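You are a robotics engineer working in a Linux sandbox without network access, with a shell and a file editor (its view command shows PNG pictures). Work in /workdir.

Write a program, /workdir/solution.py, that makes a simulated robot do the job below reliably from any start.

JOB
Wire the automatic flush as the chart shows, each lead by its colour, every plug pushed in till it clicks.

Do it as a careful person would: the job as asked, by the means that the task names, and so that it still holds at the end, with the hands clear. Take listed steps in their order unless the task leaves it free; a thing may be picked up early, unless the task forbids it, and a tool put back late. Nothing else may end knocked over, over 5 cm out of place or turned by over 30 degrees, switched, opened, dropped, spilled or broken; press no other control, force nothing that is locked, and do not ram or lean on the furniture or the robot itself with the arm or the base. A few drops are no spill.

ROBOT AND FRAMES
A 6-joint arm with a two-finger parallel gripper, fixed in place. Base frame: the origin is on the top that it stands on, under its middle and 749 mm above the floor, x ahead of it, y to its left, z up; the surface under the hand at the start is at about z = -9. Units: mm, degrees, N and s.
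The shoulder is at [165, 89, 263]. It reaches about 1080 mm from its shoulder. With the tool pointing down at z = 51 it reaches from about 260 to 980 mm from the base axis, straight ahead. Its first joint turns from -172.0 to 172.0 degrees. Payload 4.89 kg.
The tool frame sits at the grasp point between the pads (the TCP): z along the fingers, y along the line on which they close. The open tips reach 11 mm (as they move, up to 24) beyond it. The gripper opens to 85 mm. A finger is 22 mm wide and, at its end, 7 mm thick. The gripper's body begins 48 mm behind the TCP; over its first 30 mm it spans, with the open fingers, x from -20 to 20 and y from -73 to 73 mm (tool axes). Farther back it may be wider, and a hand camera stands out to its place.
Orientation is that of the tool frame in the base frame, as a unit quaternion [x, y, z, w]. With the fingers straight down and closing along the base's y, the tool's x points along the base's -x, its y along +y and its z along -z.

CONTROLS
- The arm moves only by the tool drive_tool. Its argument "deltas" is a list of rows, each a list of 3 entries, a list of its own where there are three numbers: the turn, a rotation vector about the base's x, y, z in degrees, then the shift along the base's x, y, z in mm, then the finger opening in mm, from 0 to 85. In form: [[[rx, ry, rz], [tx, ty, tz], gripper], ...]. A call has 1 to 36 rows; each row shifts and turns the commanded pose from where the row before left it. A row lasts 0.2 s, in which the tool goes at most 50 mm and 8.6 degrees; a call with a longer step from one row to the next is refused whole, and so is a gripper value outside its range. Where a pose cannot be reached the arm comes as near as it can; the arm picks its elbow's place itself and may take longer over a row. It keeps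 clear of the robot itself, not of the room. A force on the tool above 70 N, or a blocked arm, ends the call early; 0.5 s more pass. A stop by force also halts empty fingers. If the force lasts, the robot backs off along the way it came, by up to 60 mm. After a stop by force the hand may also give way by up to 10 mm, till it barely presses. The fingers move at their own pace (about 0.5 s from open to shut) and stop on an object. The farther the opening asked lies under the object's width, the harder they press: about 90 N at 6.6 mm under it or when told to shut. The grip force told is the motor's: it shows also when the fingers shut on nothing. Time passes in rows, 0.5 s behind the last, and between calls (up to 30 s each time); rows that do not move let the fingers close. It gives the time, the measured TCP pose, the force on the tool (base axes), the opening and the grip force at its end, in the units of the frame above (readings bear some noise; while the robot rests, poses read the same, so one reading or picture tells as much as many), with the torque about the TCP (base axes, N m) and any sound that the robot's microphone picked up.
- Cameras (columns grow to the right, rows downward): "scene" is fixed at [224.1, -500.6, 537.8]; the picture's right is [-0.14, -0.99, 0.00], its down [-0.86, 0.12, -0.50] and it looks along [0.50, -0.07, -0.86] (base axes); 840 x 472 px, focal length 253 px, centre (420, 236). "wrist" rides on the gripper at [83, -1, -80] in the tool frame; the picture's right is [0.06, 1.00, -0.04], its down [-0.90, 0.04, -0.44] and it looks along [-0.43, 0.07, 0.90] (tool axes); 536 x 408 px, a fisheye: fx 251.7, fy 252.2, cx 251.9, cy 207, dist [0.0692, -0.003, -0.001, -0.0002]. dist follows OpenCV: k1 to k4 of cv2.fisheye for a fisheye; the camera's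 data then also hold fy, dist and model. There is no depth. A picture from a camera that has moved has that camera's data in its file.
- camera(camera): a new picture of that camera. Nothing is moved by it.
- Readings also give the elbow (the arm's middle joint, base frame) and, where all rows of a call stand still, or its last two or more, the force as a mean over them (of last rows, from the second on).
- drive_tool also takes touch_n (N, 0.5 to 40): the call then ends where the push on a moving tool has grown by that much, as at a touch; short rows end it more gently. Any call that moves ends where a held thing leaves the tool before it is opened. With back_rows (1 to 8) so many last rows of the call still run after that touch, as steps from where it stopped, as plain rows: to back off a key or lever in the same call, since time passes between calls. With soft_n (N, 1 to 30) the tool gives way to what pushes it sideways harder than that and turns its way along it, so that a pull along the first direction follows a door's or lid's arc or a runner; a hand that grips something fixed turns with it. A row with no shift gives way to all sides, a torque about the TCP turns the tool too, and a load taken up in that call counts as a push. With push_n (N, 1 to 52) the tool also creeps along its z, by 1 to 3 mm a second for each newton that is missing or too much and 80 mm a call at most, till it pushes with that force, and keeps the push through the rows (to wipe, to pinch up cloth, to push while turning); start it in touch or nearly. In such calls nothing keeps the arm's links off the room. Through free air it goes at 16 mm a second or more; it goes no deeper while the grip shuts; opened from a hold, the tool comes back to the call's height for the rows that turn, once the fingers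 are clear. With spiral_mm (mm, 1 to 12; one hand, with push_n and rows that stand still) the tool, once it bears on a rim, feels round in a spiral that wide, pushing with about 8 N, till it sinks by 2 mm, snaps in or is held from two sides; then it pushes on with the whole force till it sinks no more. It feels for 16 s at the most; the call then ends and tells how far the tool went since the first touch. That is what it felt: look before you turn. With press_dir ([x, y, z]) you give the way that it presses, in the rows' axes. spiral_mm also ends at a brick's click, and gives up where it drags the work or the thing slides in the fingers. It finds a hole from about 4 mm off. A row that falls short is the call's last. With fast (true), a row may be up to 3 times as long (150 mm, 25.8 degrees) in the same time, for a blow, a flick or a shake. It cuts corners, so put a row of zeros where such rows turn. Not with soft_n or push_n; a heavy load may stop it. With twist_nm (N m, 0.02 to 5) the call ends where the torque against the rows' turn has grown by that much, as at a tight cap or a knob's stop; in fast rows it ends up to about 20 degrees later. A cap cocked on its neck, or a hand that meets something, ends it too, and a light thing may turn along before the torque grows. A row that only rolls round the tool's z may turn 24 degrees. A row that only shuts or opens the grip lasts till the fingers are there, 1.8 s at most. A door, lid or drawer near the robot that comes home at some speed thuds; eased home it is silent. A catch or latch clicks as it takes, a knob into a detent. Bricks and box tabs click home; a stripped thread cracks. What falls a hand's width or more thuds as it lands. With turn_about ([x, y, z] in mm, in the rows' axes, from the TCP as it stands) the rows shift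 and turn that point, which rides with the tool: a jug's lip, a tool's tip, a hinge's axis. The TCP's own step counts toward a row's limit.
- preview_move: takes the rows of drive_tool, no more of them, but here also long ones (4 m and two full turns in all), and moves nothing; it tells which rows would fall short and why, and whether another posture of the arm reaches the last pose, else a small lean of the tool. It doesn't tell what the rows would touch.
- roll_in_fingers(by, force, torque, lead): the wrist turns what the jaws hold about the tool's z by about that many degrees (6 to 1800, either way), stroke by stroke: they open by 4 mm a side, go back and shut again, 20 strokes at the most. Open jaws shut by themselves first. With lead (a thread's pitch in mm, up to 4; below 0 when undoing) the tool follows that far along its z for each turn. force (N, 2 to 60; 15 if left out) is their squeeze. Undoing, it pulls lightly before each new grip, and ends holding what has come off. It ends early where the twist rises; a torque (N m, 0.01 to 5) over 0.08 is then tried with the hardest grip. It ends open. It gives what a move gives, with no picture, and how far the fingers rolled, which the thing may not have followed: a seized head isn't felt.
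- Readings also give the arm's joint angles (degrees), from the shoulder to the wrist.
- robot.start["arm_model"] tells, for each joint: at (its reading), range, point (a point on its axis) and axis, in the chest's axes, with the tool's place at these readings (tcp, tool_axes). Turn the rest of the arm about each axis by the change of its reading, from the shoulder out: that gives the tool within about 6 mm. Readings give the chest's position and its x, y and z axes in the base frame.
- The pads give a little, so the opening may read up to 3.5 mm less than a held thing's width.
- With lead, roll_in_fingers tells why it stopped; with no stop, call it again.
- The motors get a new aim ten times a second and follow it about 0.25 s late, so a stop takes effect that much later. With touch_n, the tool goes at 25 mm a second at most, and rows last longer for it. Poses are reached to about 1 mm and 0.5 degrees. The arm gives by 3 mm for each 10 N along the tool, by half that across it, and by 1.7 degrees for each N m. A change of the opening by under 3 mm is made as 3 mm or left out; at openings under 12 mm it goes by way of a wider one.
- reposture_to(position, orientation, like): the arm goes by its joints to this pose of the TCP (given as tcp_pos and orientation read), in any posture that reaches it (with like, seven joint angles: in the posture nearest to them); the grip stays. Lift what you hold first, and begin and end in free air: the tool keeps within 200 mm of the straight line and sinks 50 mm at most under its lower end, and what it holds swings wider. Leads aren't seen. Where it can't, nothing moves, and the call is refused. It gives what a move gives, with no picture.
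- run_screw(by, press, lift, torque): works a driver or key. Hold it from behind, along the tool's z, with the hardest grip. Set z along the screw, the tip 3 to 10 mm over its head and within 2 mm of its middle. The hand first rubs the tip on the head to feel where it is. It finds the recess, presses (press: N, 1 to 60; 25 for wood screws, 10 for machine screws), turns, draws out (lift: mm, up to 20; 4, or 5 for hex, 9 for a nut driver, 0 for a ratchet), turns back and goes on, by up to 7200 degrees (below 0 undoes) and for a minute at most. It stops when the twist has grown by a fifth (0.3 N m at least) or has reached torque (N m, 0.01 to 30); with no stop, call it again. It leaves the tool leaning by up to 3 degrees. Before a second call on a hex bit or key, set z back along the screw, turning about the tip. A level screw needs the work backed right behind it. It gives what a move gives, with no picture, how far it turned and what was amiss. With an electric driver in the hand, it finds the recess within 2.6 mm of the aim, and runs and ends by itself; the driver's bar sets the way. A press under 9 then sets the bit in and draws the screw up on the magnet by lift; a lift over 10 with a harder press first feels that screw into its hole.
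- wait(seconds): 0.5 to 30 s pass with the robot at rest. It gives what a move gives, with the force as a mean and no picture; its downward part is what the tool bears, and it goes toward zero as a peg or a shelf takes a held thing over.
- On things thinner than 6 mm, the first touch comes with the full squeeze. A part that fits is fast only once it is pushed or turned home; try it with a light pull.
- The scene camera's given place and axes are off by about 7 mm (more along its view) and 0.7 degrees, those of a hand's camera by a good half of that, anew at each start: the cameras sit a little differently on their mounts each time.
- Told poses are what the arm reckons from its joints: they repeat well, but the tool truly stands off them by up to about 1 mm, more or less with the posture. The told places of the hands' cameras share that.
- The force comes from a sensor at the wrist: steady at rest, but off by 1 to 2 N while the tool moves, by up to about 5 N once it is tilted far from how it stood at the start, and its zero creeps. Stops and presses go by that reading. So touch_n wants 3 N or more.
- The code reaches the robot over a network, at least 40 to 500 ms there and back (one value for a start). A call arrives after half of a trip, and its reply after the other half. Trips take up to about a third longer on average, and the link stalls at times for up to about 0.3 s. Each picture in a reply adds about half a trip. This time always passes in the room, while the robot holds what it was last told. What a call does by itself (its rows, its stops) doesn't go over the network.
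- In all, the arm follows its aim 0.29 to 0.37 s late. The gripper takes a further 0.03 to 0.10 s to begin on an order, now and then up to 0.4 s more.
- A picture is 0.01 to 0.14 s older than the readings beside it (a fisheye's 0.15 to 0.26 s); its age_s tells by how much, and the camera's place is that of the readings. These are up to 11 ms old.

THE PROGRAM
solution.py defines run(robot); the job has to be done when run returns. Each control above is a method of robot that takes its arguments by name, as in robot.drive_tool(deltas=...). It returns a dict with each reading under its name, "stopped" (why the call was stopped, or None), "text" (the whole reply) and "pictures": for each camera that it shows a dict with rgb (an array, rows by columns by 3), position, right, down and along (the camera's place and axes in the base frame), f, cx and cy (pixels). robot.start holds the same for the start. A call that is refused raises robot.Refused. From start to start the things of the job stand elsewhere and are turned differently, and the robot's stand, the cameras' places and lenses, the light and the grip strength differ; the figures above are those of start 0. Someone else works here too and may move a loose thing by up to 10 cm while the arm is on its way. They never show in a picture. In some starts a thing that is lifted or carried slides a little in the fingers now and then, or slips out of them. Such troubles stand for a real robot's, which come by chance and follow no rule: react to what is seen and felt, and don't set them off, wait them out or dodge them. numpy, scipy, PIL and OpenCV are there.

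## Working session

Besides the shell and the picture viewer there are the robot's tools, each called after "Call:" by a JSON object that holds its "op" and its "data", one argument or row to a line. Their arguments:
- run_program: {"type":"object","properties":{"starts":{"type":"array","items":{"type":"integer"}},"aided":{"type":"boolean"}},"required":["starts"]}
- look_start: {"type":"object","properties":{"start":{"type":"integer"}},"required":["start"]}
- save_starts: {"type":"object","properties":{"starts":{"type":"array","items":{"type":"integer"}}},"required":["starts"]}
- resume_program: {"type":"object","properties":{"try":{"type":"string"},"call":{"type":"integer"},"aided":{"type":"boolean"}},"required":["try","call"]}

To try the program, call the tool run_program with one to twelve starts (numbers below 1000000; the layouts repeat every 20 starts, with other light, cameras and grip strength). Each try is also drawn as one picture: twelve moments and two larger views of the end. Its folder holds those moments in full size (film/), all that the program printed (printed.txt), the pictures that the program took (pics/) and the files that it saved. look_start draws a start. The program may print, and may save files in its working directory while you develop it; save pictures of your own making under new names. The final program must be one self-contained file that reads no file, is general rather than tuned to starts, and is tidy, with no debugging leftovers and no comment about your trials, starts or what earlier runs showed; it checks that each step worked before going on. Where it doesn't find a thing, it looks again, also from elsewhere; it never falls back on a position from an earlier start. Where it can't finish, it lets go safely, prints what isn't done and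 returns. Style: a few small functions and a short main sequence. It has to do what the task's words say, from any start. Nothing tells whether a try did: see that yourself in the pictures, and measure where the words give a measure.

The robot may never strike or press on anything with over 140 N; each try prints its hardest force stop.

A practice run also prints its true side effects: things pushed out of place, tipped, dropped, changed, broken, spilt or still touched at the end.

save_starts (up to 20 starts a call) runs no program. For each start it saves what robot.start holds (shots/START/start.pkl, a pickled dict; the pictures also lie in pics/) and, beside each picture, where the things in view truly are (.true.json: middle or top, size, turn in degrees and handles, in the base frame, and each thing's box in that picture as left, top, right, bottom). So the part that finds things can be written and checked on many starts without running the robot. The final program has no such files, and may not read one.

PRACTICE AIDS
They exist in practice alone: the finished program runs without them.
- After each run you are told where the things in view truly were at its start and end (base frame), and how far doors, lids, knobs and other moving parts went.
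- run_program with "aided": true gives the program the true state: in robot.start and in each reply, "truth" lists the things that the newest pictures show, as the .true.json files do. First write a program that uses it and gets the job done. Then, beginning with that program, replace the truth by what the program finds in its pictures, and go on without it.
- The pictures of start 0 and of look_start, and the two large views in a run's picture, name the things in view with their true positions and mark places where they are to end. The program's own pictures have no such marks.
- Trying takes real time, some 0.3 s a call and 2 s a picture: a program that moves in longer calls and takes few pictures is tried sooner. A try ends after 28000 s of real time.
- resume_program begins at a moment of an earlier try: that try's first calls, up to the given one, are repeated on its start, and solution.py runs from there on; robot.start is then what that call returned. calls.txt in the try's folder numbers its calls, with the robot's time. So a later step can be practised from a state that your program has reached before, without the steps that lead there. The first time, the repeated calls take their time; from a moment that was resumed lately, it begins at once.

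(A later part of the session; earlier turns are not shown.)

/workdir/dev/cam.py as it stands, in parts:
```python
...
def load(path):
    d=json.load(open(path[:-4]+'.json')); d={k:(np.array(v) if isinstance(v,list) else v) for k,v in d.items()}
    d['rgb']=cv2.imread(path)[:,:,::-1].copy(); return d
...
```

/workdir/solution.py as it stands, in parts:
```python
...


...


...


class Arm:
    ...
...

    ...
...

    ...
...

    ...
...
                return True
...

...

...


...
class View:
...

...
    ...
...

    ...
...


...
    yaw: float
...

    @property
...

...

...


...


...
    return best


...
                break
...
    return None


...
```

View /workdir/pics/a.jpg

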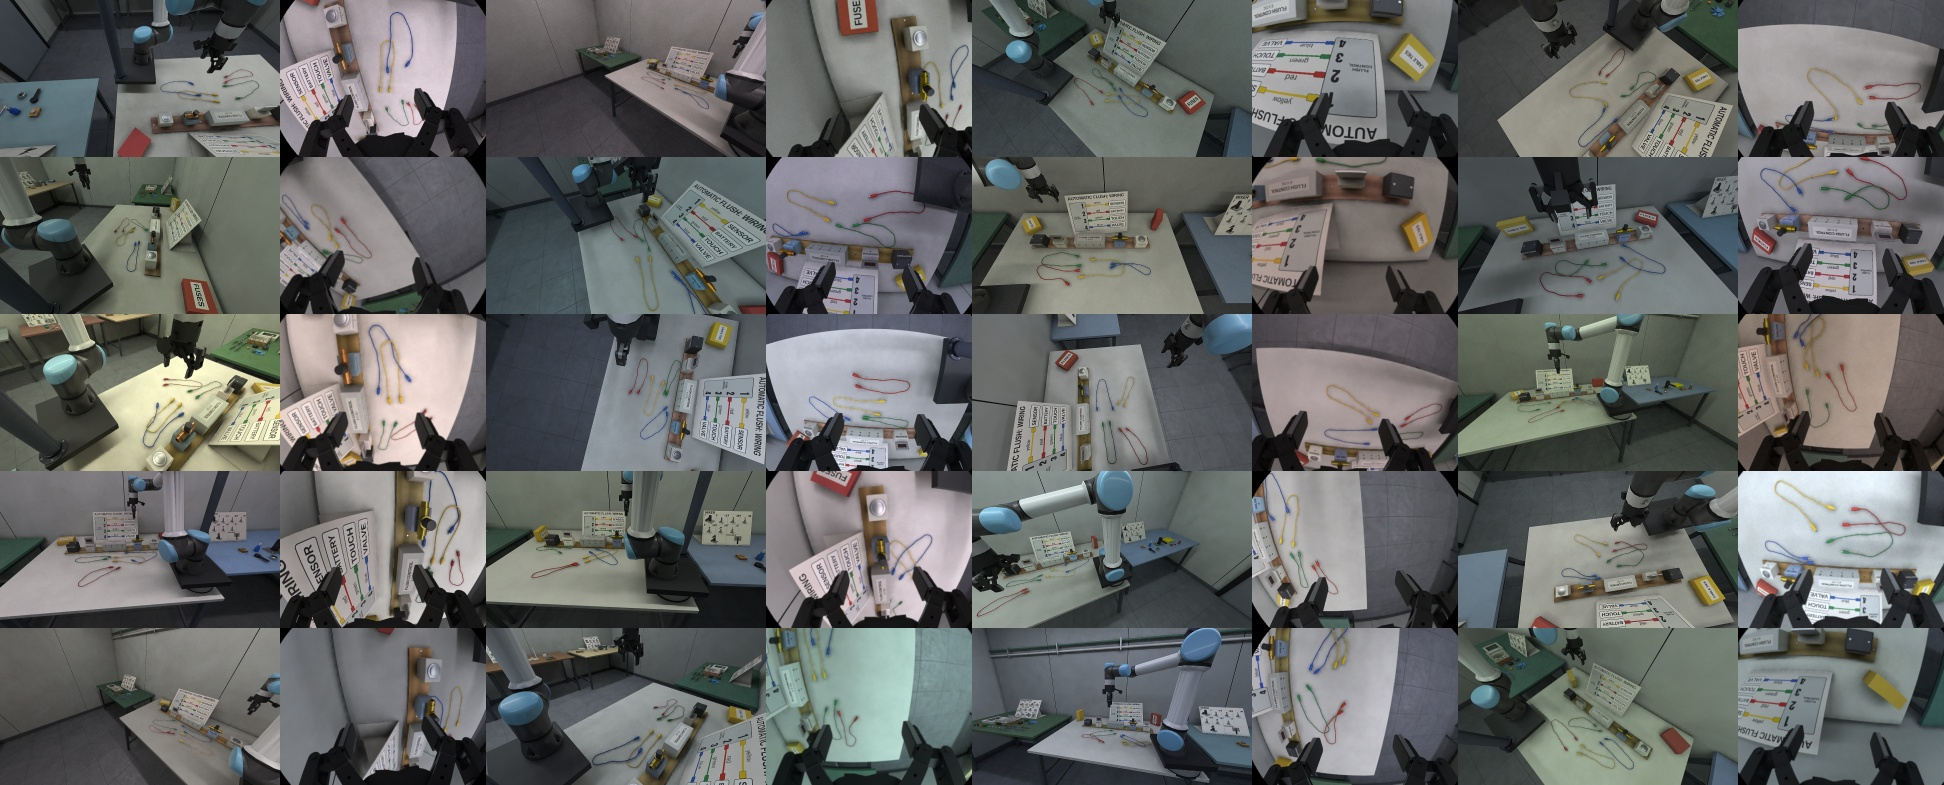

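```bash
cd /workdir; mkdir -p src; cat > src/10_base.py <<'E'
"""Wire the automatic flush: find the board, read the chart, plug in every lead until it clicks."""
from dataclasses import dataclass
from itertools import combinations, permutations

import cv2
import numpy as np
from scipy import ndimage
from scipy.optimize import least_squares
from scipy.spatial.transform import Rotation

UP = np.array([0.0, 0.0, 1.0])
HUES = {"red": 0.0, "yellow": 48.0, "green": 138.0, "blue": 220.0}


def heading(degrees):
    return np.array([np.cos(np.radians(degrees)), np.sin(np.radians(degrees)), 0.0])


def bearing(vector):
    return float(np.degrees(np.arctan2(vector[1], vector[0])))


def wrap(degrees):
    return (degrees + 180.0) % 360.0 - 180.0


def at_height(point, z):
    return np.array([point[0], point[1], z], float)


# ---------------------------------------------------------------- the arm

FINGERS_DOWN = Rotation.from_euler("y", 180, degrees=True)
FIRST_AXIS = np.array([60.0, 0.0, 263.0])
SIDE_OFFSET, WRIST_OFFSET, HAND_LENGTH, ARM_LENGTH = 133.0, 100.0, 242.0, 817.0
WRIST_LIMIT = 171.0


def attitude(yaw, pitch=0.0, roll=0.0):
    """Tool facing `yaw` with the camera behind it; pitch swings the fingers ahead, roll to the left."""
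    return Rotation.from_euler("ZXY", [yaw, roll, -pitch], degrees=True) * FINGERS_DOWN


def posture(position, angles):
    """The first joint's angle at a pose, and how much length the arm has to spare there."""
    wrist = position - attitude(*angles).apply(UP) * HAND_LENGTH - FIRST_AXIS
    ahead = np.sqrt(max(wrist[0] ** 2 + wrist[1] ** 2 - SIDE_OFFSET ** 2, 1.0))
    return bearing(wrist) - bearing([ahead, SIDE_OFFSET]), ARM_LENGTH - np.hypot(ahead - WRIST_OFFSET, wrist[2])


def tip_length(opening):
    """How far the finger tips reach beyond the TCP."""
    return float(np.sqrt(57.5 ** 2 - (opening / 2 - 5.5) ** 2) - 33.5)


class Arm:
    def __init__(self, robot):
        self.robot, self.state = robot, robot.start
        self.opening = 85.0
        self.mount_error = np.zeros(6)

    @property
    def position(self):
        return np.array(self.state["tcp_pos"], float)

    @property
    def rotation(self):
        return Rotation.from_quat(self.state["orientation"])

    @property
    def angles(self):
        """Yaw, pitch and roll; the yaw counts whole turns as the last joint does."""
        yaw, roll, pitch = (self.rotation * FINGERS_DOWN.inv()).as_euler("ZXY", degrees=True)
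        joints = self.state["joint angles"]
        return np.array([joints[0] - joints[-1] + wrap(yaw - joints[0] + joints[-1]), -pitch, roll])

    @property
    def force(self):
        return np.array(self.state.get("mean force", self.state["ft_force"]), float)

    def drive(self, steps, **options):
        rows = [[[float(a) for a in turn], [float(a) for a in shift], float(self.opening)] for turn, shift in steps]
        for first in range(0, len(rows), 36):
            self.state = self.robot.drive_tool(deltas=rows[first:first + 36], **options)
            if self.state["stopped"]:
                return False
        return True

    def shift(self, offset, step=25.0, **options):
        count = max(1, int(np.ceil(np.linalg.norm(offset) / step)))
        return self.drive([(np.zeros(3), np.asarray(offset) / count)] * count, **options)

    def grip(self, opening):
        self.opening = opening
        self.shift(np.zeros(3))
        return self.state["width"]

    def move(self, position, yaw, pitch=0.0, roll=0.0, step=45.0, within=3.0, **options):
        """Go straight to a pose, turning the way that the last joint allows."""
        middle = posture(position, (yaw, pitch, roll))[0]
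        goal = np.array([middle + np.clip(wrap(yaw - middle), -WRIST_LIMIT, WRIST_LIMIT), pitch, roll])
        for _ in range(3):
            start, offset = self.angles, position - self.position
            count = int(max(np.linalg.norm(offset) / step, np.abs(goal - start).sum() / 8.4)) + 1
            way = [attitude(*angles) for angles in np.linspace(start, goal, count + 1)]
            if not self.drive([((b * a.inv()).as_rotvec(degrees=True), offset / count)
                               for a, b in zip(way, way[1:])], **options):
                return False
            if np.linalg.norm(position - self.position) < within:
                return True
        return np.linalg.norm(position - self.position) < 3.0

    def look(self):
        return View(self.robot.camera(camera="wrist")["pictures"]["wrist"], self.rotation, self.mount_error)

    def look_from(self, position, yaw, pitch=0.0, roll=0.0):
        """A picture from a pose, or from as near to it as the arm reaches."""
        while posture(position, (yaw, pitch, roll))[1] < 15:
            position = position - 10 * heading(bearing(position - FIRST_AXIS))
        self.move(position, yaw, pitch, roll)
        self.shift(np.zeros(3))
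        return self.look()


# ---------------------------------------------------------------- pictures

class View:
    """A white-balanced fisheye picture and the place that it was taken from."""

    def __init__(self, picture, tool, mount_error):
        self.picture, self.tool = picture, tool
        self.focal = np.array([picture["f"], picture["fy"]])
        self.centre = np.array([picture["cx"], picture["cy"]])
        rgb = np.asarray(picture["rgb"], np.float32)
        grey = rgb.mean(axis=2)
        self.rgb = rgb / np.median(rgb[grey >= np.percentile(grey, 65)], axis=0)
        self.correct(mount_error)

    def correct(self, mount_error):
        """Allow for the camera sitting off its told place: a shift and a turn in the tool's axes."""
        told = Rotation.from_matrix(np.array([self.picture[name] for name in ("right", "down", "along")]).T)
        self.position = self.picture["position"] + self.tool.apply(mount_error[:3])
        self.axes = (Rotation.from_rotvec(self.tool.apply(mount_error[3:]), degrees=True) * told).as_matrix()

    def stretch(self, angle):
        return 1 + sum(k * angle ** (2 * n + 2) for n, k in enumerate(self.picture["dist"]))

    def project(self, points):
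        local = (points - self.position) @ self.axes
        radius = np.hypot(local[..., 0], local[..., 1]) + 1e-9
        angle = np.minimum(np.arctan2(radius, local[..., 2]), 1.6)
        return self.centre + self.focal * local[..., :2] * (angle * self.stretch(angle) / radius)[..., None]

    def ray(self, pixels):
        flat = (pixels - self.centre) / self.focal
        angle = radius = np.linalg.norm(flat, axis=-1, keepdims=True) + 1e-9
        for _ in range(8):
            angle = radius / self.stretch(angle)
        return np.concatenate([flat * np.sin(angle) / radius, np.cos(angle)], axis=-1) @ self.axes.T

    def on_plane(self, pixel, point, normal):
        ray = self.ray(pixel)
        return self.position + ray * ((point - self.position) @ normal) / (ray @ normal)

    def sample(self, points, image=None):
        """The picture's values at a grid of points."""
        pixels = self.project(points).astype(np.float32)
        return cv2.remap(self.rgb if image is None else image, pixels[..., 0], pixels[..., 1], cv2.INTER_LINEAR)


def grid(origin, across, down, columns, rows):
    return origin + columns[None, :, None] * across + rows[:, None, None] * down


def span(half, step):
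    return np.arange(-half, half + step / 2, step)


def hue_and_saturation(rgb):
    hue = cv2.cvtColor(rgb, cv2.COLOR_RGB2HSV)[..., 0]
    return hue, np.ptp(rgb, axis=2) / (rgb.max(axis=2) + 0.06)


E
cat > src/20_board.py <<'E'
# ---------------------------------------------------------------- the board

@dataclass
class Board:
    """`origin` is the middle of the front edge at the table's height; `yaw` looks into the sockets."""
    origin: np.ndarray
    yaw: float
    length: float

    @property
    def axes(self):
        return np.array([heading(self.yaw - 90), -heading(self.yaw), UP])

    def point(self, right, out, up):
        return self.origin + np.array([right, out, up]) @ self.axes

    def local(self, points):
        return (points - self.origin) @ self.axes.T


def woodiness(view):
    """1 where the picture shows wood, -1 where it shows the pale table."""
    hue, saturation = hue_and_saturation(view.rgb)
    wood = np.clip((saturation - 0.12) / 0.12, 0, 1) * (np.abs(hue - 35) < 25)
    return (wood - (saturation < 0.12) * (view.rgb.min(axis=2) > 0.4)).astype(np.float32)


def spot_board(view, middle, yaws):
    """The long straight edge with wood beyond it and table before it, and how well it shows."""
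    wood, steps, best = woodiness(view), span(700, 4.0), (0.0, None)
    for yaw in yaws:
        points = grid(at_height(middle, 0), heading(yaw - 90), heading(yaw), steps, steps)
        top = view.sample(points, wood)
        edge = np.minimum(np.roll(top, -2, axis=0), -np.roll(top, 2, axis=0)).clip(0, 1)
        edge *= points @ heading(yaw) > 100
        score = ndimage.uniform_filter1d(edge, 180, axis=1, mode="constant")
        row, column = np.unravel_index(score.argmax(), score.shape)
        if score[row, column] > best[0]:
            strip = ndimage.median_filter(top[row:row + 6].max(axis=0), 5) > 0.5
            runs = ndimage.label(ndimage.binary_closing(strip, np.ones(25)))[0]
            ends = points[row, runs == np.bincount(runs, strip).argmax()][[0, -1]]
            best = score[row, column], Board(ends.mean(axis=0), yaw, np.linalg.norm(ends[1] - ends[0]))
    return best


def find_board(arm):
    """Look round from high up, then again from straight before the board."""
    first = bearing(arm.position)
    arm.move(at_height(arm.position, max(arm.position[2], 380)), arm.angles[0])
    for turn in (0, 45, -45, 90, -90):
        direction = np.clip(first + turn, -100, 100)
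        view = arm.look_from(at_height(480 * heading(direction), 450), direction)
        score, board = spot_board(view, 600 * heading(direction), direction + span(130, 1.0))
        for _ in range(3):
            if score < 0.3:
                break
            view, before = arm.look_from(board.point(0, 130, 380), board.yaw), board
            score, board = spot_board(view, board.origin, board.yaw + span(12, 0.25))
            print(score, board)
            if score > 0.7 and np.linalg.norm(board.origin - before.origin) < 60:
                return board
    return None


E
cat > src/debug.py <<'E'


# ---- development log
import pickle as _pickle
_STD=('stopped', 'text', 'time_s', 'tcp_pos', 'orientation', 'ft_force', 'torque', 'width', 'gripper_force', 'joint angles', 'elbow', "joints allow a turn about the tool's z of", 'chest position', 'chest axes', 'truth', 'pictures','mean force')
_LOG=None
import builtins as _b, sys as _sys
def print(*a):
    np.set_printoptions(precision=2,suppress=True,linewidth=200,legacy='1.25')
    if _LOG: _b.print('##',*a,file=_LOG,flush=True)
    else: _b.print(*a)
class _Spy:
    def __init__(s,r): s.r=r; s.start=r.start; s.n=0; s.last=r.start; s.pics=[]
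    def __getattr__(s,name):
        def call(**kw):
            r=getattr(s.r,name)(**kw); s.n+=1
            f=_sys._getframe(1); who=[]
            while f and f.f_code.co_name!='run': who.append(f.f_code.co_name); f=f.f_back
            who='/'.join(w for w in who[::-1] if w!='drive')
            if name=='camera':
                p=dict(r['pictures'][kw['camera']]); p.pop('rgb')
                s.pics.append(dict(n=s.n,who=who,cam=kw['camera'],pic=p,state={k:v for k,v in s.last.items() if k not in('pictures','text','truth')},truth=r.get('truth')))
                _pickle.dump(s.pics,open('views.pkl','wb'))
                _b.print(s.n,'PIC',len(s.pics)-1,who,file=_LOG,flush=True)
            elif 'tcp_pos' in r:
                s.last=r
                _b.print(s.n,who,r['time_s'],r['tcp_pos'],'q7',r['joint angles'][-1],'F',r.get('mean force',r['ft_force']),'w',r['width'],(r['stopped'] or '')[:60],{k:r[k] for k in r if k not in _STD and not k.startswith('stopped')} or '',file=_LOG,flush=True)
            return r
        return call
_run=run
def run(robot):
    global _LOG
    _LOG=open('log.txt','w')
    _run(_Spy(robot))
E
cat > src/t_survey.py <<'E'
def run(robot):
    arm = Arm(robot)
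    board = find_board(arm)
    print(board)
    arm.look_from(board.point(0, 80, 300), board.yaw, 35)
    for right, turn, pitch, out, up in ((0,0,40,100,120),(-130,-30,30,90,100),(-230,25,30,80,90),(-290,0,15,50,75),(-60,35,10,60,110),(60,-35,10,60,110),(130,30,30,90,100),(230,-25,30,80,90),(290,0,15,50,75)):
        arm.look_from(board.point(right, out, up), board.yaw + turn, pitch)
    for right in (130,-130):
        arm.look_from(board.point(right, 90, 190), board.yaw)
E
cat > dev/runs.py <<'E'
import sys,glob,pickle,cv2,numpy as np,types
from scipy.spatial.transform import Rotation
np.set_printoptions(precision=2,suppress=True,linewidth=200,legacy='1.25')
def core():
    m=types.ModuleType('core'); sys.modules['core']=m
    for f in sorted(glob.glob('/workdir/src/[0-9]*.py')): exec(compile(open(f).read(),f,'exec'),m.__dict__)
    return m
S=core()
def folder(n): return glob.glob(f'/workdir/runs/{int(n):03d}_*')[0]
def views(n,err=None):
    d=folder(n); recs=pickle.load(open(d+'/views.pkl','rb'))
    files=[f for f in sorted(glob.glob(d+'/pics/*.png'),key=lambda f:int(f.split('/')[-1].split('_')[0])) if not f.split('/')[-1].startswith('000')]
    assert len(files)==len(recs),(len(files),len(recs))
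    out=[]
    for r,f in zip(recs,files):
        p=dict(r['pic']); p['rgb']=cv2.imread(f)[:,:,::-1].copy()
        v=S.View(p,Rotation.from_quat(r['state']['orientation']),np.zeros(6) if err is None else np.array(err)) if r['cam']=='wrist' else types.SimpleNamespace(picture=p)
        v.rec=r; v.file=f; out.append(v)
    return out
def u8(x): return np.clip(x*200,0,255).astype(np.uint8) if x.dtype!=np.uint8 else x
def sheet(ims,cols,path='/workdir/pics/a.jpg',sc=1):
    ims=[u8(i) for i in ims]; ims=[np.dstack([i]*3) if i.ndim==2 else i for i in ims]
    if sc!=1: ims=[cv2.resize(i,None,fx=sc,fy=sc,interpolation=cv2.INTER_AREA if sc<1 else cv2.INTER_CUBIC) for i in ims]
    h=max(i.shape[0] for i in ims)+2; w=max(i.shape[1] for i in ims)+2
    ims=[cv2.copyMakeBorder(i,0,h-i.shape[0],0,w-i.shape[1],0) for i in ims]
    while len(ims)%cols: ims.append(np.zeros_like(ims[0]))
    cv2.imwrite(path,np.vstack([np.hstack(ims[i:i+cols]) for i in range(0,len(ims),cols)])[:,:,::-1],[1,88] if path.endswith('jpg') else [])
E
cat src/[0-9]*.py src/t_survey.py src/debug.py > solution.py
```

```text
(no output)
```

Call:
{"op": "run_program", "data": {
  "starts": [0,3,6,4],
  "aided": true
}}

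```text
start 0: the program ran to its end; ended at 47 s after 43 calls; force stops 0; side effects: none; picture: runs/006_start0/film.png
truly, at the start (base frame, mm): yellow lead middle [425.0, -259.0, -6.0]; yellow plug middle [571.0, -254.0, -2.0], turned -98.0 degrees; yellow plug middle [563.0, -305.0, -2.0], turned 81.0 degrees; red lead middle [838.0, -68.0, -6.0]; red plug middle [720.0, -91.0, -2.0], turned -69.0 degrees; red plug middle [694.0, -143.0, -2.0], turned -60.0 degrees; green lead middle [831.0, -187.0, -6.0]; green plug middle [673.0, -179.0, -2.0], turned -82.0 degrees; green plug middle [719.0, -279.0, -2.0], turned 96.0 degrees; blue lead middle [306.0, -194.0, -5.0]; blue plug middle [432.0, -158.0, -2.0], turned -124.0 degrees; blue plug middle [455.0, -257.0, -2.0], turned 92.0 degrees; wiring chart middle [517.0, -591.0, 115.0], turned 179.0 degrees
truly, at the end (base frame, mm): yellow lead middle [425.0, -259.0, -6.0]; yellow plug middle [571.0, -254.0, -2.0], turned -98.0 degrees; yellow plug middle [563.0, -305.0, -2.0], turned 81.0 degrees; red lead middle [838.0, -68.0, -6.0]; red plug middle [720.0, -91.0, -2.0], turned -69.0 degrees; red plug middle [694.0, -143.0, -2.0], turned -60.0 degrees; green lead middle [831.0, -187.0, -6.0]; green plug middle [673.0, -179.0, -2.0], turned -82.0 degrees; green plug middle [719.0, -279.0, -2.0], turned 96.0 degrees; blue lead middle [306.0, -194.0, -5.0]; blue plug middle [432.0, -158.0, -2.0], turned -124.0 degrees; blue plug middle [455.0, -257.0, -2.0], turned 92.0 degrees; wiring chart middle [517.0, -591.0, 115.0], turned 179.0 degrees

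start 3: the program ran to its end; ended at 87 s after 58 calls; force stops 0; side effects: none; picture: runs/006_start3/film.png
truly, at the start (base frame, mm): yellow lead middle [82.0, -628.0, 1.0]; yellow plug middle [142.0, -498.0, 5.0], turned -60.0 degrees; yellow plug middle [244.0, -602.0, 5.0], turned -92.0 degrees; red lead middle [93.0, -313.0, 1.0]; red plug middle [73.0, -465.0, 5.0], turned 16.0 degrees; red plug middle [123.0, -444.0, 5.0], turned -7.0 degrees; green lead middle [336.0, -317.0, 1.0]; green plug middle [298.0, -412.0, 5.0], turned -19.0 degrees; green plug middle [294.0, -478.0, 5.0], turned 134.0 degrees; blue lead middle [294.0, -774.0, 1.0]; blue plug middle [257.0, -632.0, 5.0], turned -162.0 degrees; blue plug middle [351.0, -634.0, 5.0], turned -10.0 degrees; wiring chart middle [594.0, -476.0, 127.0], turned -87.0 degrees; carton of cable ties middle [607.0, -59.0, 20.0], turned -114.0 degrees
truly, at the end (base frame, mm): yellow lead middle [82.0, -628.0, 1.0]; yellow plug middle [142.0, -498.0, 5.0], turned -60.0 degrees; yellow plug middle [244.0, -602.0, 5.0], turned -92.0 degrees; red lead middle [93.0, -313.0, 1.0]; red plug middle [73.0, -465.0, 5.0], turned 16.0 degrees; red plug middle [123.0, -444.0, 5.0], turned -7.0 degrees; green lead middle [336.0, -317.0, 1.0]; green plug middle [298.0, -412.0, 5.0], turned -19.0 degrees; green plug middle [294.0, -478.0, 5.0], turned 134.0 degrees; blue lead middle [294.0, -774.0, 1.0]; blue plug middle [257.0, -632.0, 5.0], turned -162.0 degrees; blue plug middle [351.0, -634.0, 5.0], turned -10.0 degrees; wiring chart middle [594.0, -476.0, 127.0], turned -87.0 degrees

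start 6: the program ran to its end; ended at 57 s after 64 calls; force stops 0; side effects: none; picture: runs/006_start6/film.png
truly, at the start (base frame, mm): yellow lead middle [235.0, -644.0, 3.0]; yellow plug middle [193.0, -472.0, 6.0], turned 6.0 degrees; yellow plug middle [303.0, -538.0, 6.0], turned -11.0 degrees; red lead middle [226.0, -282.0, 2.0]; red plug middle [157.0, -391.0, 6.0], turned -38.0 degrees; red plug middle [231.0, -444.0, 6.0], turned -179.0 degrees; green lead middle [310.0, -300.0, 2.0]; green plug middle [264.0, -450.0, 6.0], turned -1.0 degrees; green plug middle [331.0, -434.0, 6.0], turned -16.0 degrees; blue lead middle [240.0, -810.0, 3.0]; blue plug middle [243.0, -666.0, 6.0], turned -163.0 degrees; blue plug middle [265.0, -677.0, 7.0], turned -56.0 degrees
truly, at the end (base frame, mm): yellow lead middle [235.0, -644.0, 3.0]; yellow plug middle [193.0, -472.0, 6.0], turned 6.0 degrees; yellow plug middle [303.0, -538.0, 6.0], turned -11.0 degrees; red lead middle [226.0, -282.0, 2.0]; red plug middle [157.0, -391.0, 6.0], turned -38.0 degrees; red plug middle [231.0, -444.0, 6.0], turned -179.0 degrees; green lead middle [310.0, -300.0, 2.0]; green plug middle [264.0, -450.0, 6.0], turned -1.0 degrees; green plug middle [331.0, -434.0, 6.0], turned -16.0 degrees; blue lead middle [240.0, -810.0, 3.0]; blue plug middle [243.0, -666.0, 6.0], turned -163.0 degrees; blue plug middle [265.0, -677.0, 7.0], turned -56.0 degrees; wiring chart middle [608.0, -588.0, 131.0], turned -86.0 degrees

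start 4: the program crashed; ended at 70 s after 38 calls; force stops 0; side effects: none; picture: runs/006_start4/film.png
truly, at the start (base frame, mm): yellow lead middle [447.0, 149.0, -2.0]; yellow plug middle [552.0, 171.0, 1.0], turned 80.0 degrees; yellow plug middle [601.0, 203.0, 1.0], turned 96.0 degrees; red lead middle [584.0, 335.0, -4.0]; red plug middle [440.0, 268.0, 1.0], turned 121.0 degrees; red plug middle [500.0, 231.0, 1.0], turned 141.0 degrees; green lead middle [687.0, 247.0, -4.0]; green plug middle [656.0, 106.0, 1.0], turned -10.0 degrees; green plug middle [676.0, 102.0, 1.0], turned 167.0 degrees; blue lead middle [371.0, -83.0, -4.0]; blue plug middle [463.0, 14.0, 1.0], turned 135.0 degrees; blue plug middle [495.0, 9.0, 1.0], turned -42.0 degrees
truly, at the end (base frame, mm): yellow lead middle [447.0, 149.0, -2.0]; yellow plug middle [552.0, 171.0, 1.0], turned 80.0 degrees; yellow plug middle [601.0, 203.0, 1.0], turned 96.0 degrees; red lead middle [584.0, 335.0, -4.0]; red plug middle [440.0, 268.0, 1.0], turned 121.0 degrees; red plug middle [500.0, 231.0, 1.0], turned 141.0 degrees; green lead middle [687.0, 247.0, -4.0]; green plug middle [656.0, 106.0, 1.0], turned -10.0 degrees; green plug middle [676.0, 102.0, 1.0], turned 167.0 degrees; blue lead middle [371.0, -83.0, -4.0]; blue plug middle [463.0, 14.0, 1.0], turned 135.0 degrees; blue plug middle [495.0, 9.0, 1.0], turned -42.0 degrees
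Traceback (most recent call last):
  File "solution.py", line 290, in run
    _run(_Spy(robot))
    ~~~~^^^^^^^^^^^^^
  File "solution.py", line 252, in run
    arm.look_from(board.point(0, 80, 300), board.yaw, 35)
                  ^^^^^^^^^^^
AttributeError: 'NoneType' object has no attribute 'point'
```

```bash
cd /workdir; for d in $(ls -d runs/* | tail -4); do echo $d; grep -E '##|stop' $d/log.txt; done; head -12 $d/log.txt
```

```text
runs/006_start0
## 0.8432288 Board(origin=array([ 543.75, -375.62,    0.  ]), yaw=-85.94487562140783, length=851.9999999999999)
## Board(origin=array([ 543.75, -375.62,    0.  ]), yaw=-85.94487562140783, length=851.9999999999999)
runs/006_start3
## 0.42511663 Board(origin=array([ 663.63, -364.6 ,    0.  ]), yaw=1.9563330880620917, length=272.00000000000006)
## 0.5111897 Board(origin=array([ 443.34, -579.89,    0.  ]), yaw=-8.043666911937908, length=760.0)
## 0.72138506 Board(origin=array([ 366.22, -546.28,    0.  ]), yaw=-5.543666911937908, length=875.9999999999999)
## 0.8043126 Board(origin=array([ 364.85, -545.5 ,    0.  ]), yaw=-5.543666911937905, length=876.0000000000001)
## Board(origin=array([ 364.85, -545.5 ,    0.  ]), yaw=-5.543666911937905, length=876.0000000000001)
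runs/006_start4
## 0.35481945 Board(origin=array([866.83, 235.91,   0.  ]), yaw=-49.35671815121749, length=316.0)
## 0.3561169 Board(origin=array([863.33, 227.68,   0.  ]), yaw=-49.60671815121749, length=319.99999999999994)
## 0.34281862 Board(origin=array([863.33, 227.68,   0.  ]), yaw=-49.60671815121749, length=319.9999999999999)
## 0.39279094 Board(origin=array([862.8 , 229.76,   0.  ]), yaw=-49.10671815121749, length=319.99999999999994)
## 0.4149869 Board(origin=array([861.28, 228.47,   0.  ]), yaw=-49.60671815121749, length=323.99999999999994)
## 0.39073864 Board(origin=array([861.28, 228.47,   0.  ]), yaw=-49.35671815121749, length=319.99999999999994)
## None
runs/006_start6
## 0.71021867 Board(origin=array([ 383.67, -717.99,    0.  ]), yaw=-2.5, length=480.00000000000006)
## Board(origin=array([ 383.67, -717.99,    0.  ]), yaw=-2.5, length=480.00000000000006)
1 find_board/move 0.9 [-225.3, -742.5, 467.6] q7 -120.7 F [0.03, -0.01, 0.0] w 85.2  
2 find_board/look_from/move 1.9 [-217.1, -727.4, 467.0] q7 -115.3 F [0.5, -0.7, 0.2] w 85.2  {'out of reach, approached as far as the arm can': "row 1 (row 1: the arm would meet the robot's body; short by 8.0 mm and 3.0 degrees)"}
3 find_board/look_from/move 2.8 [-217.1, -727.4, 466.8] q7 -115.3 F [0.4, -0.2, 0.1] w 85.2  {'out of reach, approached as far as the arm can': "row 1 (row 1: the arm would meet the robot's body; short by 24.0 mm and 8.0 degrees)"}
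4 find_board/look_from/move 3.7 [-217.1, -727.4, 466.7] q7 -115.3 F [0.4, -0.1, 0.1] w 85.2  {'out of reach, approached as far as the arm can': "row 1 (row 1: the arm would meet the robot's body; short by 24.0 mm and 8.0 degrees)"}
5 find_board/look_from/shift 4.6 [-217.1, -727.4, 466.7] q7 -115.3 F [0.39, -0.33, 0.14] w 85.2  
6 PIC 0 find_board/look_from/look
7 find_board/look_from/move 8.6 [-216.3, -727.7, 466.7] q7 -115.2 F [0.2, -0.4, 0.6] w 85.2  {'out of reach, approached as far as the arm can': "row 1 (row 1: the arm would meet the robot's body; short by 42.0 mm and 0.0 degrees)"}
8 find_board/look_from/move 9.5 [-216.3, -727.7, 466.7] q7 -115.2 F [-0.1, -0.5, 0.6] w 85.2  {'out of reach, approached as far as the arm can': "row 1 (row 1: the arm would meet the robot's body; short by 43.0 mm and 0.0 degrees)"}
9 find_board/look_from/move 10.4 [-216.4, -727.7, 466.7] q7 -115.2 F [0.1, -0.6, 0.4] w 85.2  {'out of reach, approached as far as the arm can': "row 1 (row 1: the arm would meet the robot's body; short by 43.0 mm and 0.0 degrees)"}
10 find_board/look_from/shift 11.3 [-216.3, -727.7, 466.7] q7 -115.2 F [0.12, -0.4, 0.38] w 85.2  
11 PIC 1 find_board/look_from/look
## 0.71021867 Board(origin=array([ 383.67, -717.99,    0.  ]), yaw=-2.5, length=480.00000000000006)
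```

```bash
cd /workdir; sed -i 's/^def folder(n).*/def folder(n): a,b=str(n).split("_"); return f"\/workdir\/runs\/{int(a):03d}_start{b}"/' dev/runs.py
grep -h "reach" runs/006_start{0,3,4}/log.txt | cut -c1-260; echo; grep -v PIC runs/006_start6/log.txt | sed 's/out of reach, approached as far as the arm can//' | cut -c1-220 | sed -n '11,26p'
cat > /tmp/m.py <<'E'
import sys; sys.path.insert(0,'dev')
from runs import *
ims=[]
for n,k in (('6_4',0),('6_4',1),('6_3',0)):
    v=views(n)[k]; ims+= [v.rgb]
for n,k in (('6_4',0),('6_4',1),('6_3',0)):
    v=views(n)[k]; ims+= [S.woodiness(v)*.5+.5]
sheet(ims,3,sc=.8)
E
python3 /tmp/m.py
```

```text
17 find_board/look_from/move 33.4 [146.4, 389.4, 450.9] q7 -8.5 F [-0.3, 0.6, 0.1] w 85.1  {'out of reach, approached as far as the arm can': "row 3 (row 3: the arm would meet the robot's body; short by 28.0 mm and 4.0 degrees)"}
18 find_board/look_from/move 34.5 [146.3, 389.6, 450.8] q7 -8.5 F [0.1, 0.4, 0.2] w 85.1  {'out of reach, approached as far as the arm can': "row 1 (row 1: the arm would meet the robot's body; short by 45.0 mm and 6.0 degrees)"}
19 find_board/look_from/move 35.6 [146.3, 389.6, 450.8] q7 -8.5 F [-0.1, 0.5, 0.3] w 85.1  {'out of reach, approached as far as the arm can': "row 1 (row 1: the arm would meet the robot's body; short by 45.0 mm and 6.0 degrees)"}
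34 find_board/look_from/move 65.8 [-63.8, 419.2, 449.7] q7 -1.8 F [-0.1, 0.1, 0.5] w 85.1  {'out of reach, approached as far as the arm can': "row 2 (row 2: the arm would meet the robot's body; short by 34.0 mm and 6.0 degrees)"}
35 find_board/look_from/move 66.9 [-64.0, 419.4, 449.7] q7 -1.9 F [0.1, 0.7, 0.4] w 85.1  {'out of reach, approached as far as the arm can': "row 1 (row 1: the arm would meet the robot's body; short by 44.0 mm and 7.0 degrees)"}
36 find_board/look_from/move 68.0 [-64.0, 419.4, 449.7] q7 -1.8 F [0.0, 0.4, 0.2] w 85.1  {'out of reach, approached as far as the arm can': "row 1 (row 1: the arm would meet the robot's body; short by 44.0 mm and 7.0 degrees)"}

## Board(origin=array([ 383.67, -717.99,    0.  ]), yaw=-2.5, length=480.00000000000006)
12 look_from/move 13.4 [-216.4, -727.7, 466.7] q7 -115.2 F [0.0, -0.7, 0.4] w 85.2  {'': "row 1 (row 1: the arm would meet the robot's body; short by 42.0 mm and 3.0 degrees)"}
13 look_from/move 14.5 [-216.3, -727.7, 466.7] q7 -115.2 F [0.3, -0.5, 0.5] w 85.2  {'': "row 1 (row 1: the arm would meet the robot's body; short by 42.0 mm and 3.0 degrees)"}
14 look_from/move 15.4 [-216.3, -727.7, 466.7] q7 -115.2 F [0.0, -0.6, 0.4] w 85.2  {'': "row 1 (row 1: the arm would meet the robot's body; short by 42.0 mm and 3.0 degrees)"}
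15 look_from/shift 16.3 [-216.4, -727.7, 466.7] q7 -115.2 F [0.1, -0.41, 0.4] w 85.2  
17 look_from/move 17.4 [-216.3, -727.7, 466.7] q7 -115.2 F [-0.1, -0.3, 0.3] w 85.2  {'': "row 1 (row 1: the arm would meet the robot's body; short by 43.0 mm and 3.0 degrees)"}
18 look_from/move 18.3 [-216.4, -727.7, 466.7] q7 -115.2 F [0.1, -0.5, 0.4] w 85.2  {'': "row 1 (row 1: the arm would meet the robot's body; short by 43.0 mm and 3.0 degrees)"}
19 look_from/move 19.2 [-216.3, -727.7, 466.7] q7 -115.2 F [0.2, -0.3, 0.4] w 85.2  {'': "row 1 (row 1: the arm would meet the robot's body; short by 43.0 mm and 3.0 degrees)"}
20 look_from/shift 20.1 [-216.3, -727.7, 466.7] q7 -115.2 F [0.18, -0.34, 0.36] w 85.2  
22 look_from/move 21.1 [-216.4, -727.7, 466.7] q7 -115.2 F [0.1, -0.4, 0.5] w 85.2  {'': "row 1 (row 1: the arm would meet the robot's body; short by 43.0 mm and 3.0 degrees)"}
23 look_from/move 22.0 [-216.3, -727.7, 466.7] q7 -115.2 F [0.1, -0.6, 0.4] w 85.2  {'': "row 1 (row 1: the arm would meet the robot's body; short by 43.0 mm and 3.0 degrees)"}
24 look_from/move 22.9 [-216.4, -727.7, 466.7] q7 -115.2 F [0.2, -0.3, 0.4] w 85.2  {'': "row 1 (row 1: the arm would meet the robot's body; short by 43.0 mm and 3.0 degrees)"}
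25 look_from/shift 23.8 [-216.3, -727.7, 466.7] q7 -115.2 F [0.19, -0.36, 0.42] w 85.2  
27 look_from/move 24.9 [-216.3, -727.7, 466.7] q7 -115.2 F [0.3, -0.6, 0.4] w 85.2  {'': "row 1 (row 1: the arm would meet the robot's body; short by 43.0 mm and 3.0 degrees)"}
28 look_from/move 25.8 [-216.4, -727.7, 466.7] q7 -115.2 F [0.0, -0.5, 0.3] w 85.2  {'': "row 1 (row 1: the arm would meet the robot's body; short by 43.0 mm and 3.0 degrees)"}
29 look_from/move 26.7 [-216.3, -727.7, 466.7] q7 -115.2 F [0.3, -0.4, 0.3] w 85.2  {'': "row 1 (row 1: the arm would meet the robot's body; short by 43.0 mm and 3.0 degrees)"}
```

View /workdir/pics/a.jpg

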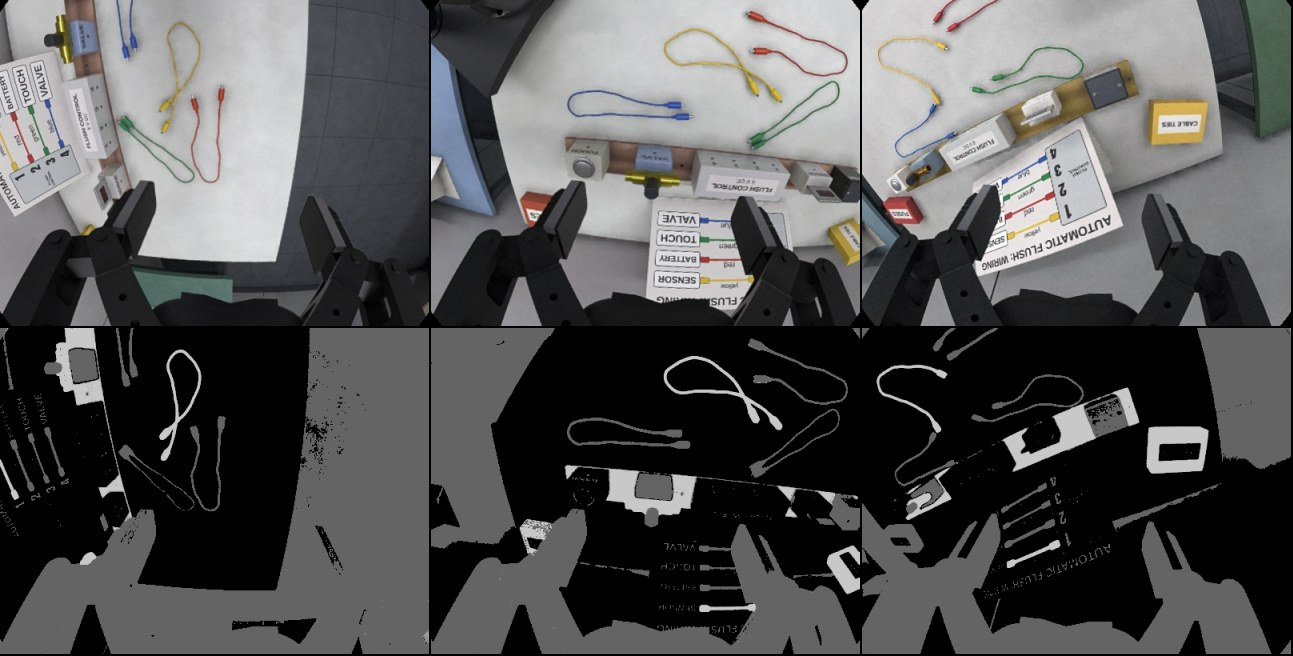

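```bash
cd /workdir; python3 -c "
import cv2
im=cv2.imread('runs/006_start6/film.png'); print(im.shape); s=1300/im.shape[1]; cv2.imwrite('pics/a.jpg',cv2.resize(im,None,fx=s,fy=s,interpolation=cv2.INTER_AREA))
import pickle
for n in (6,4):
  for r in pickle.load(open(f'runs/006_start{n}/views.pkl','rb'))[:11 if n==4 else 1]: s=r['state']; print(s['tcp_pos'],s['joint angles'],s['elbow'])
for i in range(40):
  s=pickle.load(open(f'shots/{i}/start.pkl','rb'))
  if s['joint angles'][3]<80: print(i,s['tcp_pos'],s['joint angles'],s['elbow'],s['pictures']['scene']['position'])
"
```

```text
(1000, 1280, 3)
[-217.1, -727.4, 466.7] [-120.8, 45.8, 0.0, 21.8, 67.5, 90.0, -115.3] [-89.9, -265.1, 559.1]
[397.4, 269.4, 449.3] [20.7, -11.0, 0.0, 99.3, 88.3, 90.3, -13.2] [-18.1, -22.0, 680.0]
[414.5, 24.5, 380.5] [-18.3, -22.4, 0.0, 117.2, 94.9, 89.9, 31.3] [-91.1, 57.1, 655.8]
[782.0, 334.5, 380.3] [15.1, 44.1, 0.0, 38.1, 82.2, 89.9, 64.7] [343.1, 84.0, 568.1]
[779.1, 326.6, 380.0] [14.6, 42.8, 0.0, 40.2, 83.2, 89.9, 64.2] [338.0, 80.0, 575.0]
[91.2, 472.5, 450.7] [69.7, -5.2, 0.0, 94.3, 89.2, 89.8, -9.9] [40.1, -33.9, 686.1]
[146.3, 389.6, 450.8] [57.9, -15.9, 0.0, 102.9, 87.2, 90.0, -8.5] [-7.9, -95.0, 672.0]
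[676.9, 251.1, 379.0] [10.6, 22.5, 0.0, 72.6, 94.9, 90.1, 60.7] [219.1, 37.0, 656.0]
[777.7, 328.0, 379.9] [14.7, 42.7, 0.0, 40.5, 83.3, 89.8, 63.9] [337.0, 79.8, 575.9]
[777.7, 328.0, 379.8] [14.7, 42.7, 0.0, 40.6, 83.3, 89.8, 64.4] [337.0, 79.8, 575.9]
[-84.7, 471.0, 450.0] [91.2, -2.6, 0.0, 92.0, 89.7, 89.8, -8.7] [53.1, -18.9, 687.9]
[-64.0, 419.4, 449.7] [88.7, -10.3, 0.0, 98.8, 88.7, 90.2, -1.9] [51.1, -76.0, 681.2]
6 [-225.3, -742.5, 467.6] [-120.7, 55.5, 0.0, 2.8, 58.3, 90.0, -120.7] [-113.0, -305.0, 504.1] [ 394.6 -498.5  707.5]
9 [-149.2, -761.3, 336.0] [-115.1, 42.3, 0.0, 47.5, 89.8, 90.0, -115.1] [-55.0, -261.9, 577.0] [ 217.6 -500.2  705.7]
15 [-130.5, -764.8, 294.5] [-113.8, 42.5, 0.0, 53.4, 95.9, 89.9, -113.8] [-48.9, -264.9, 577.1] [ 217.5 -500.1  700.8]
30 [-93.0, -770.1, 313.8] [-111.1, 41.7, 0.0, 52.0, 93.6, 90.0, -111.1] [-35.1, -265.9, 581.0] [ 219.7 -502.4  701. ]
```

View /workdir/pics/a.jpg

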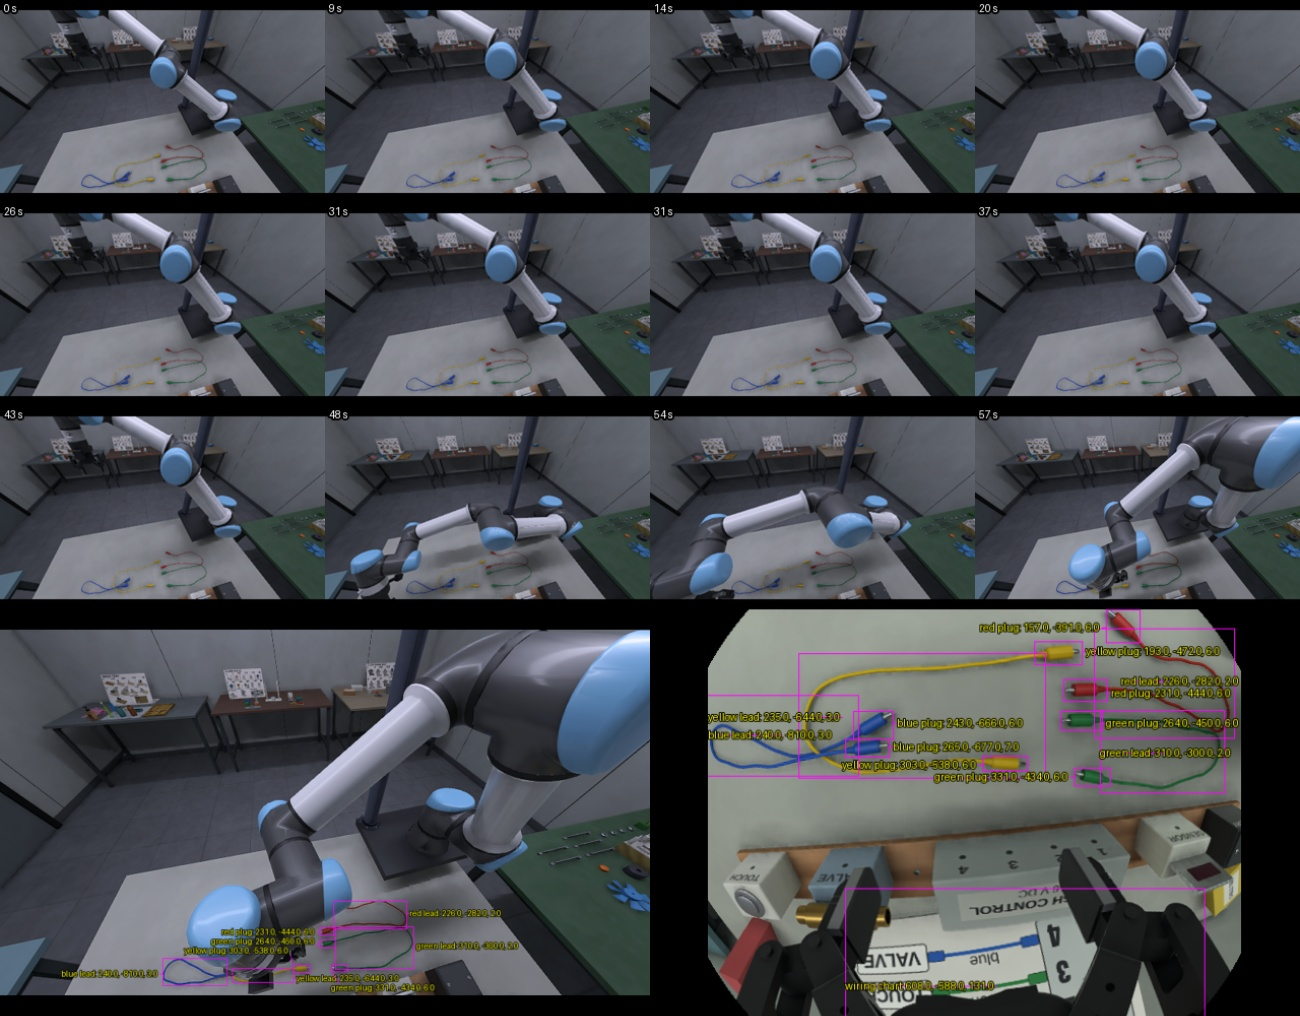

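```bash
cd /workdir; cat > /tmp/m.py <<'E'
import sys; sys.path.insert(0,'dev')
from runs import *
V=views('6_3')[-12:]
sheet([v.rgb**.7 for v in V[:1]+V[1:5]+V[8:9]],3,sc=1)
E
python3 /tmp/m.py
```

```text
(no output)
```

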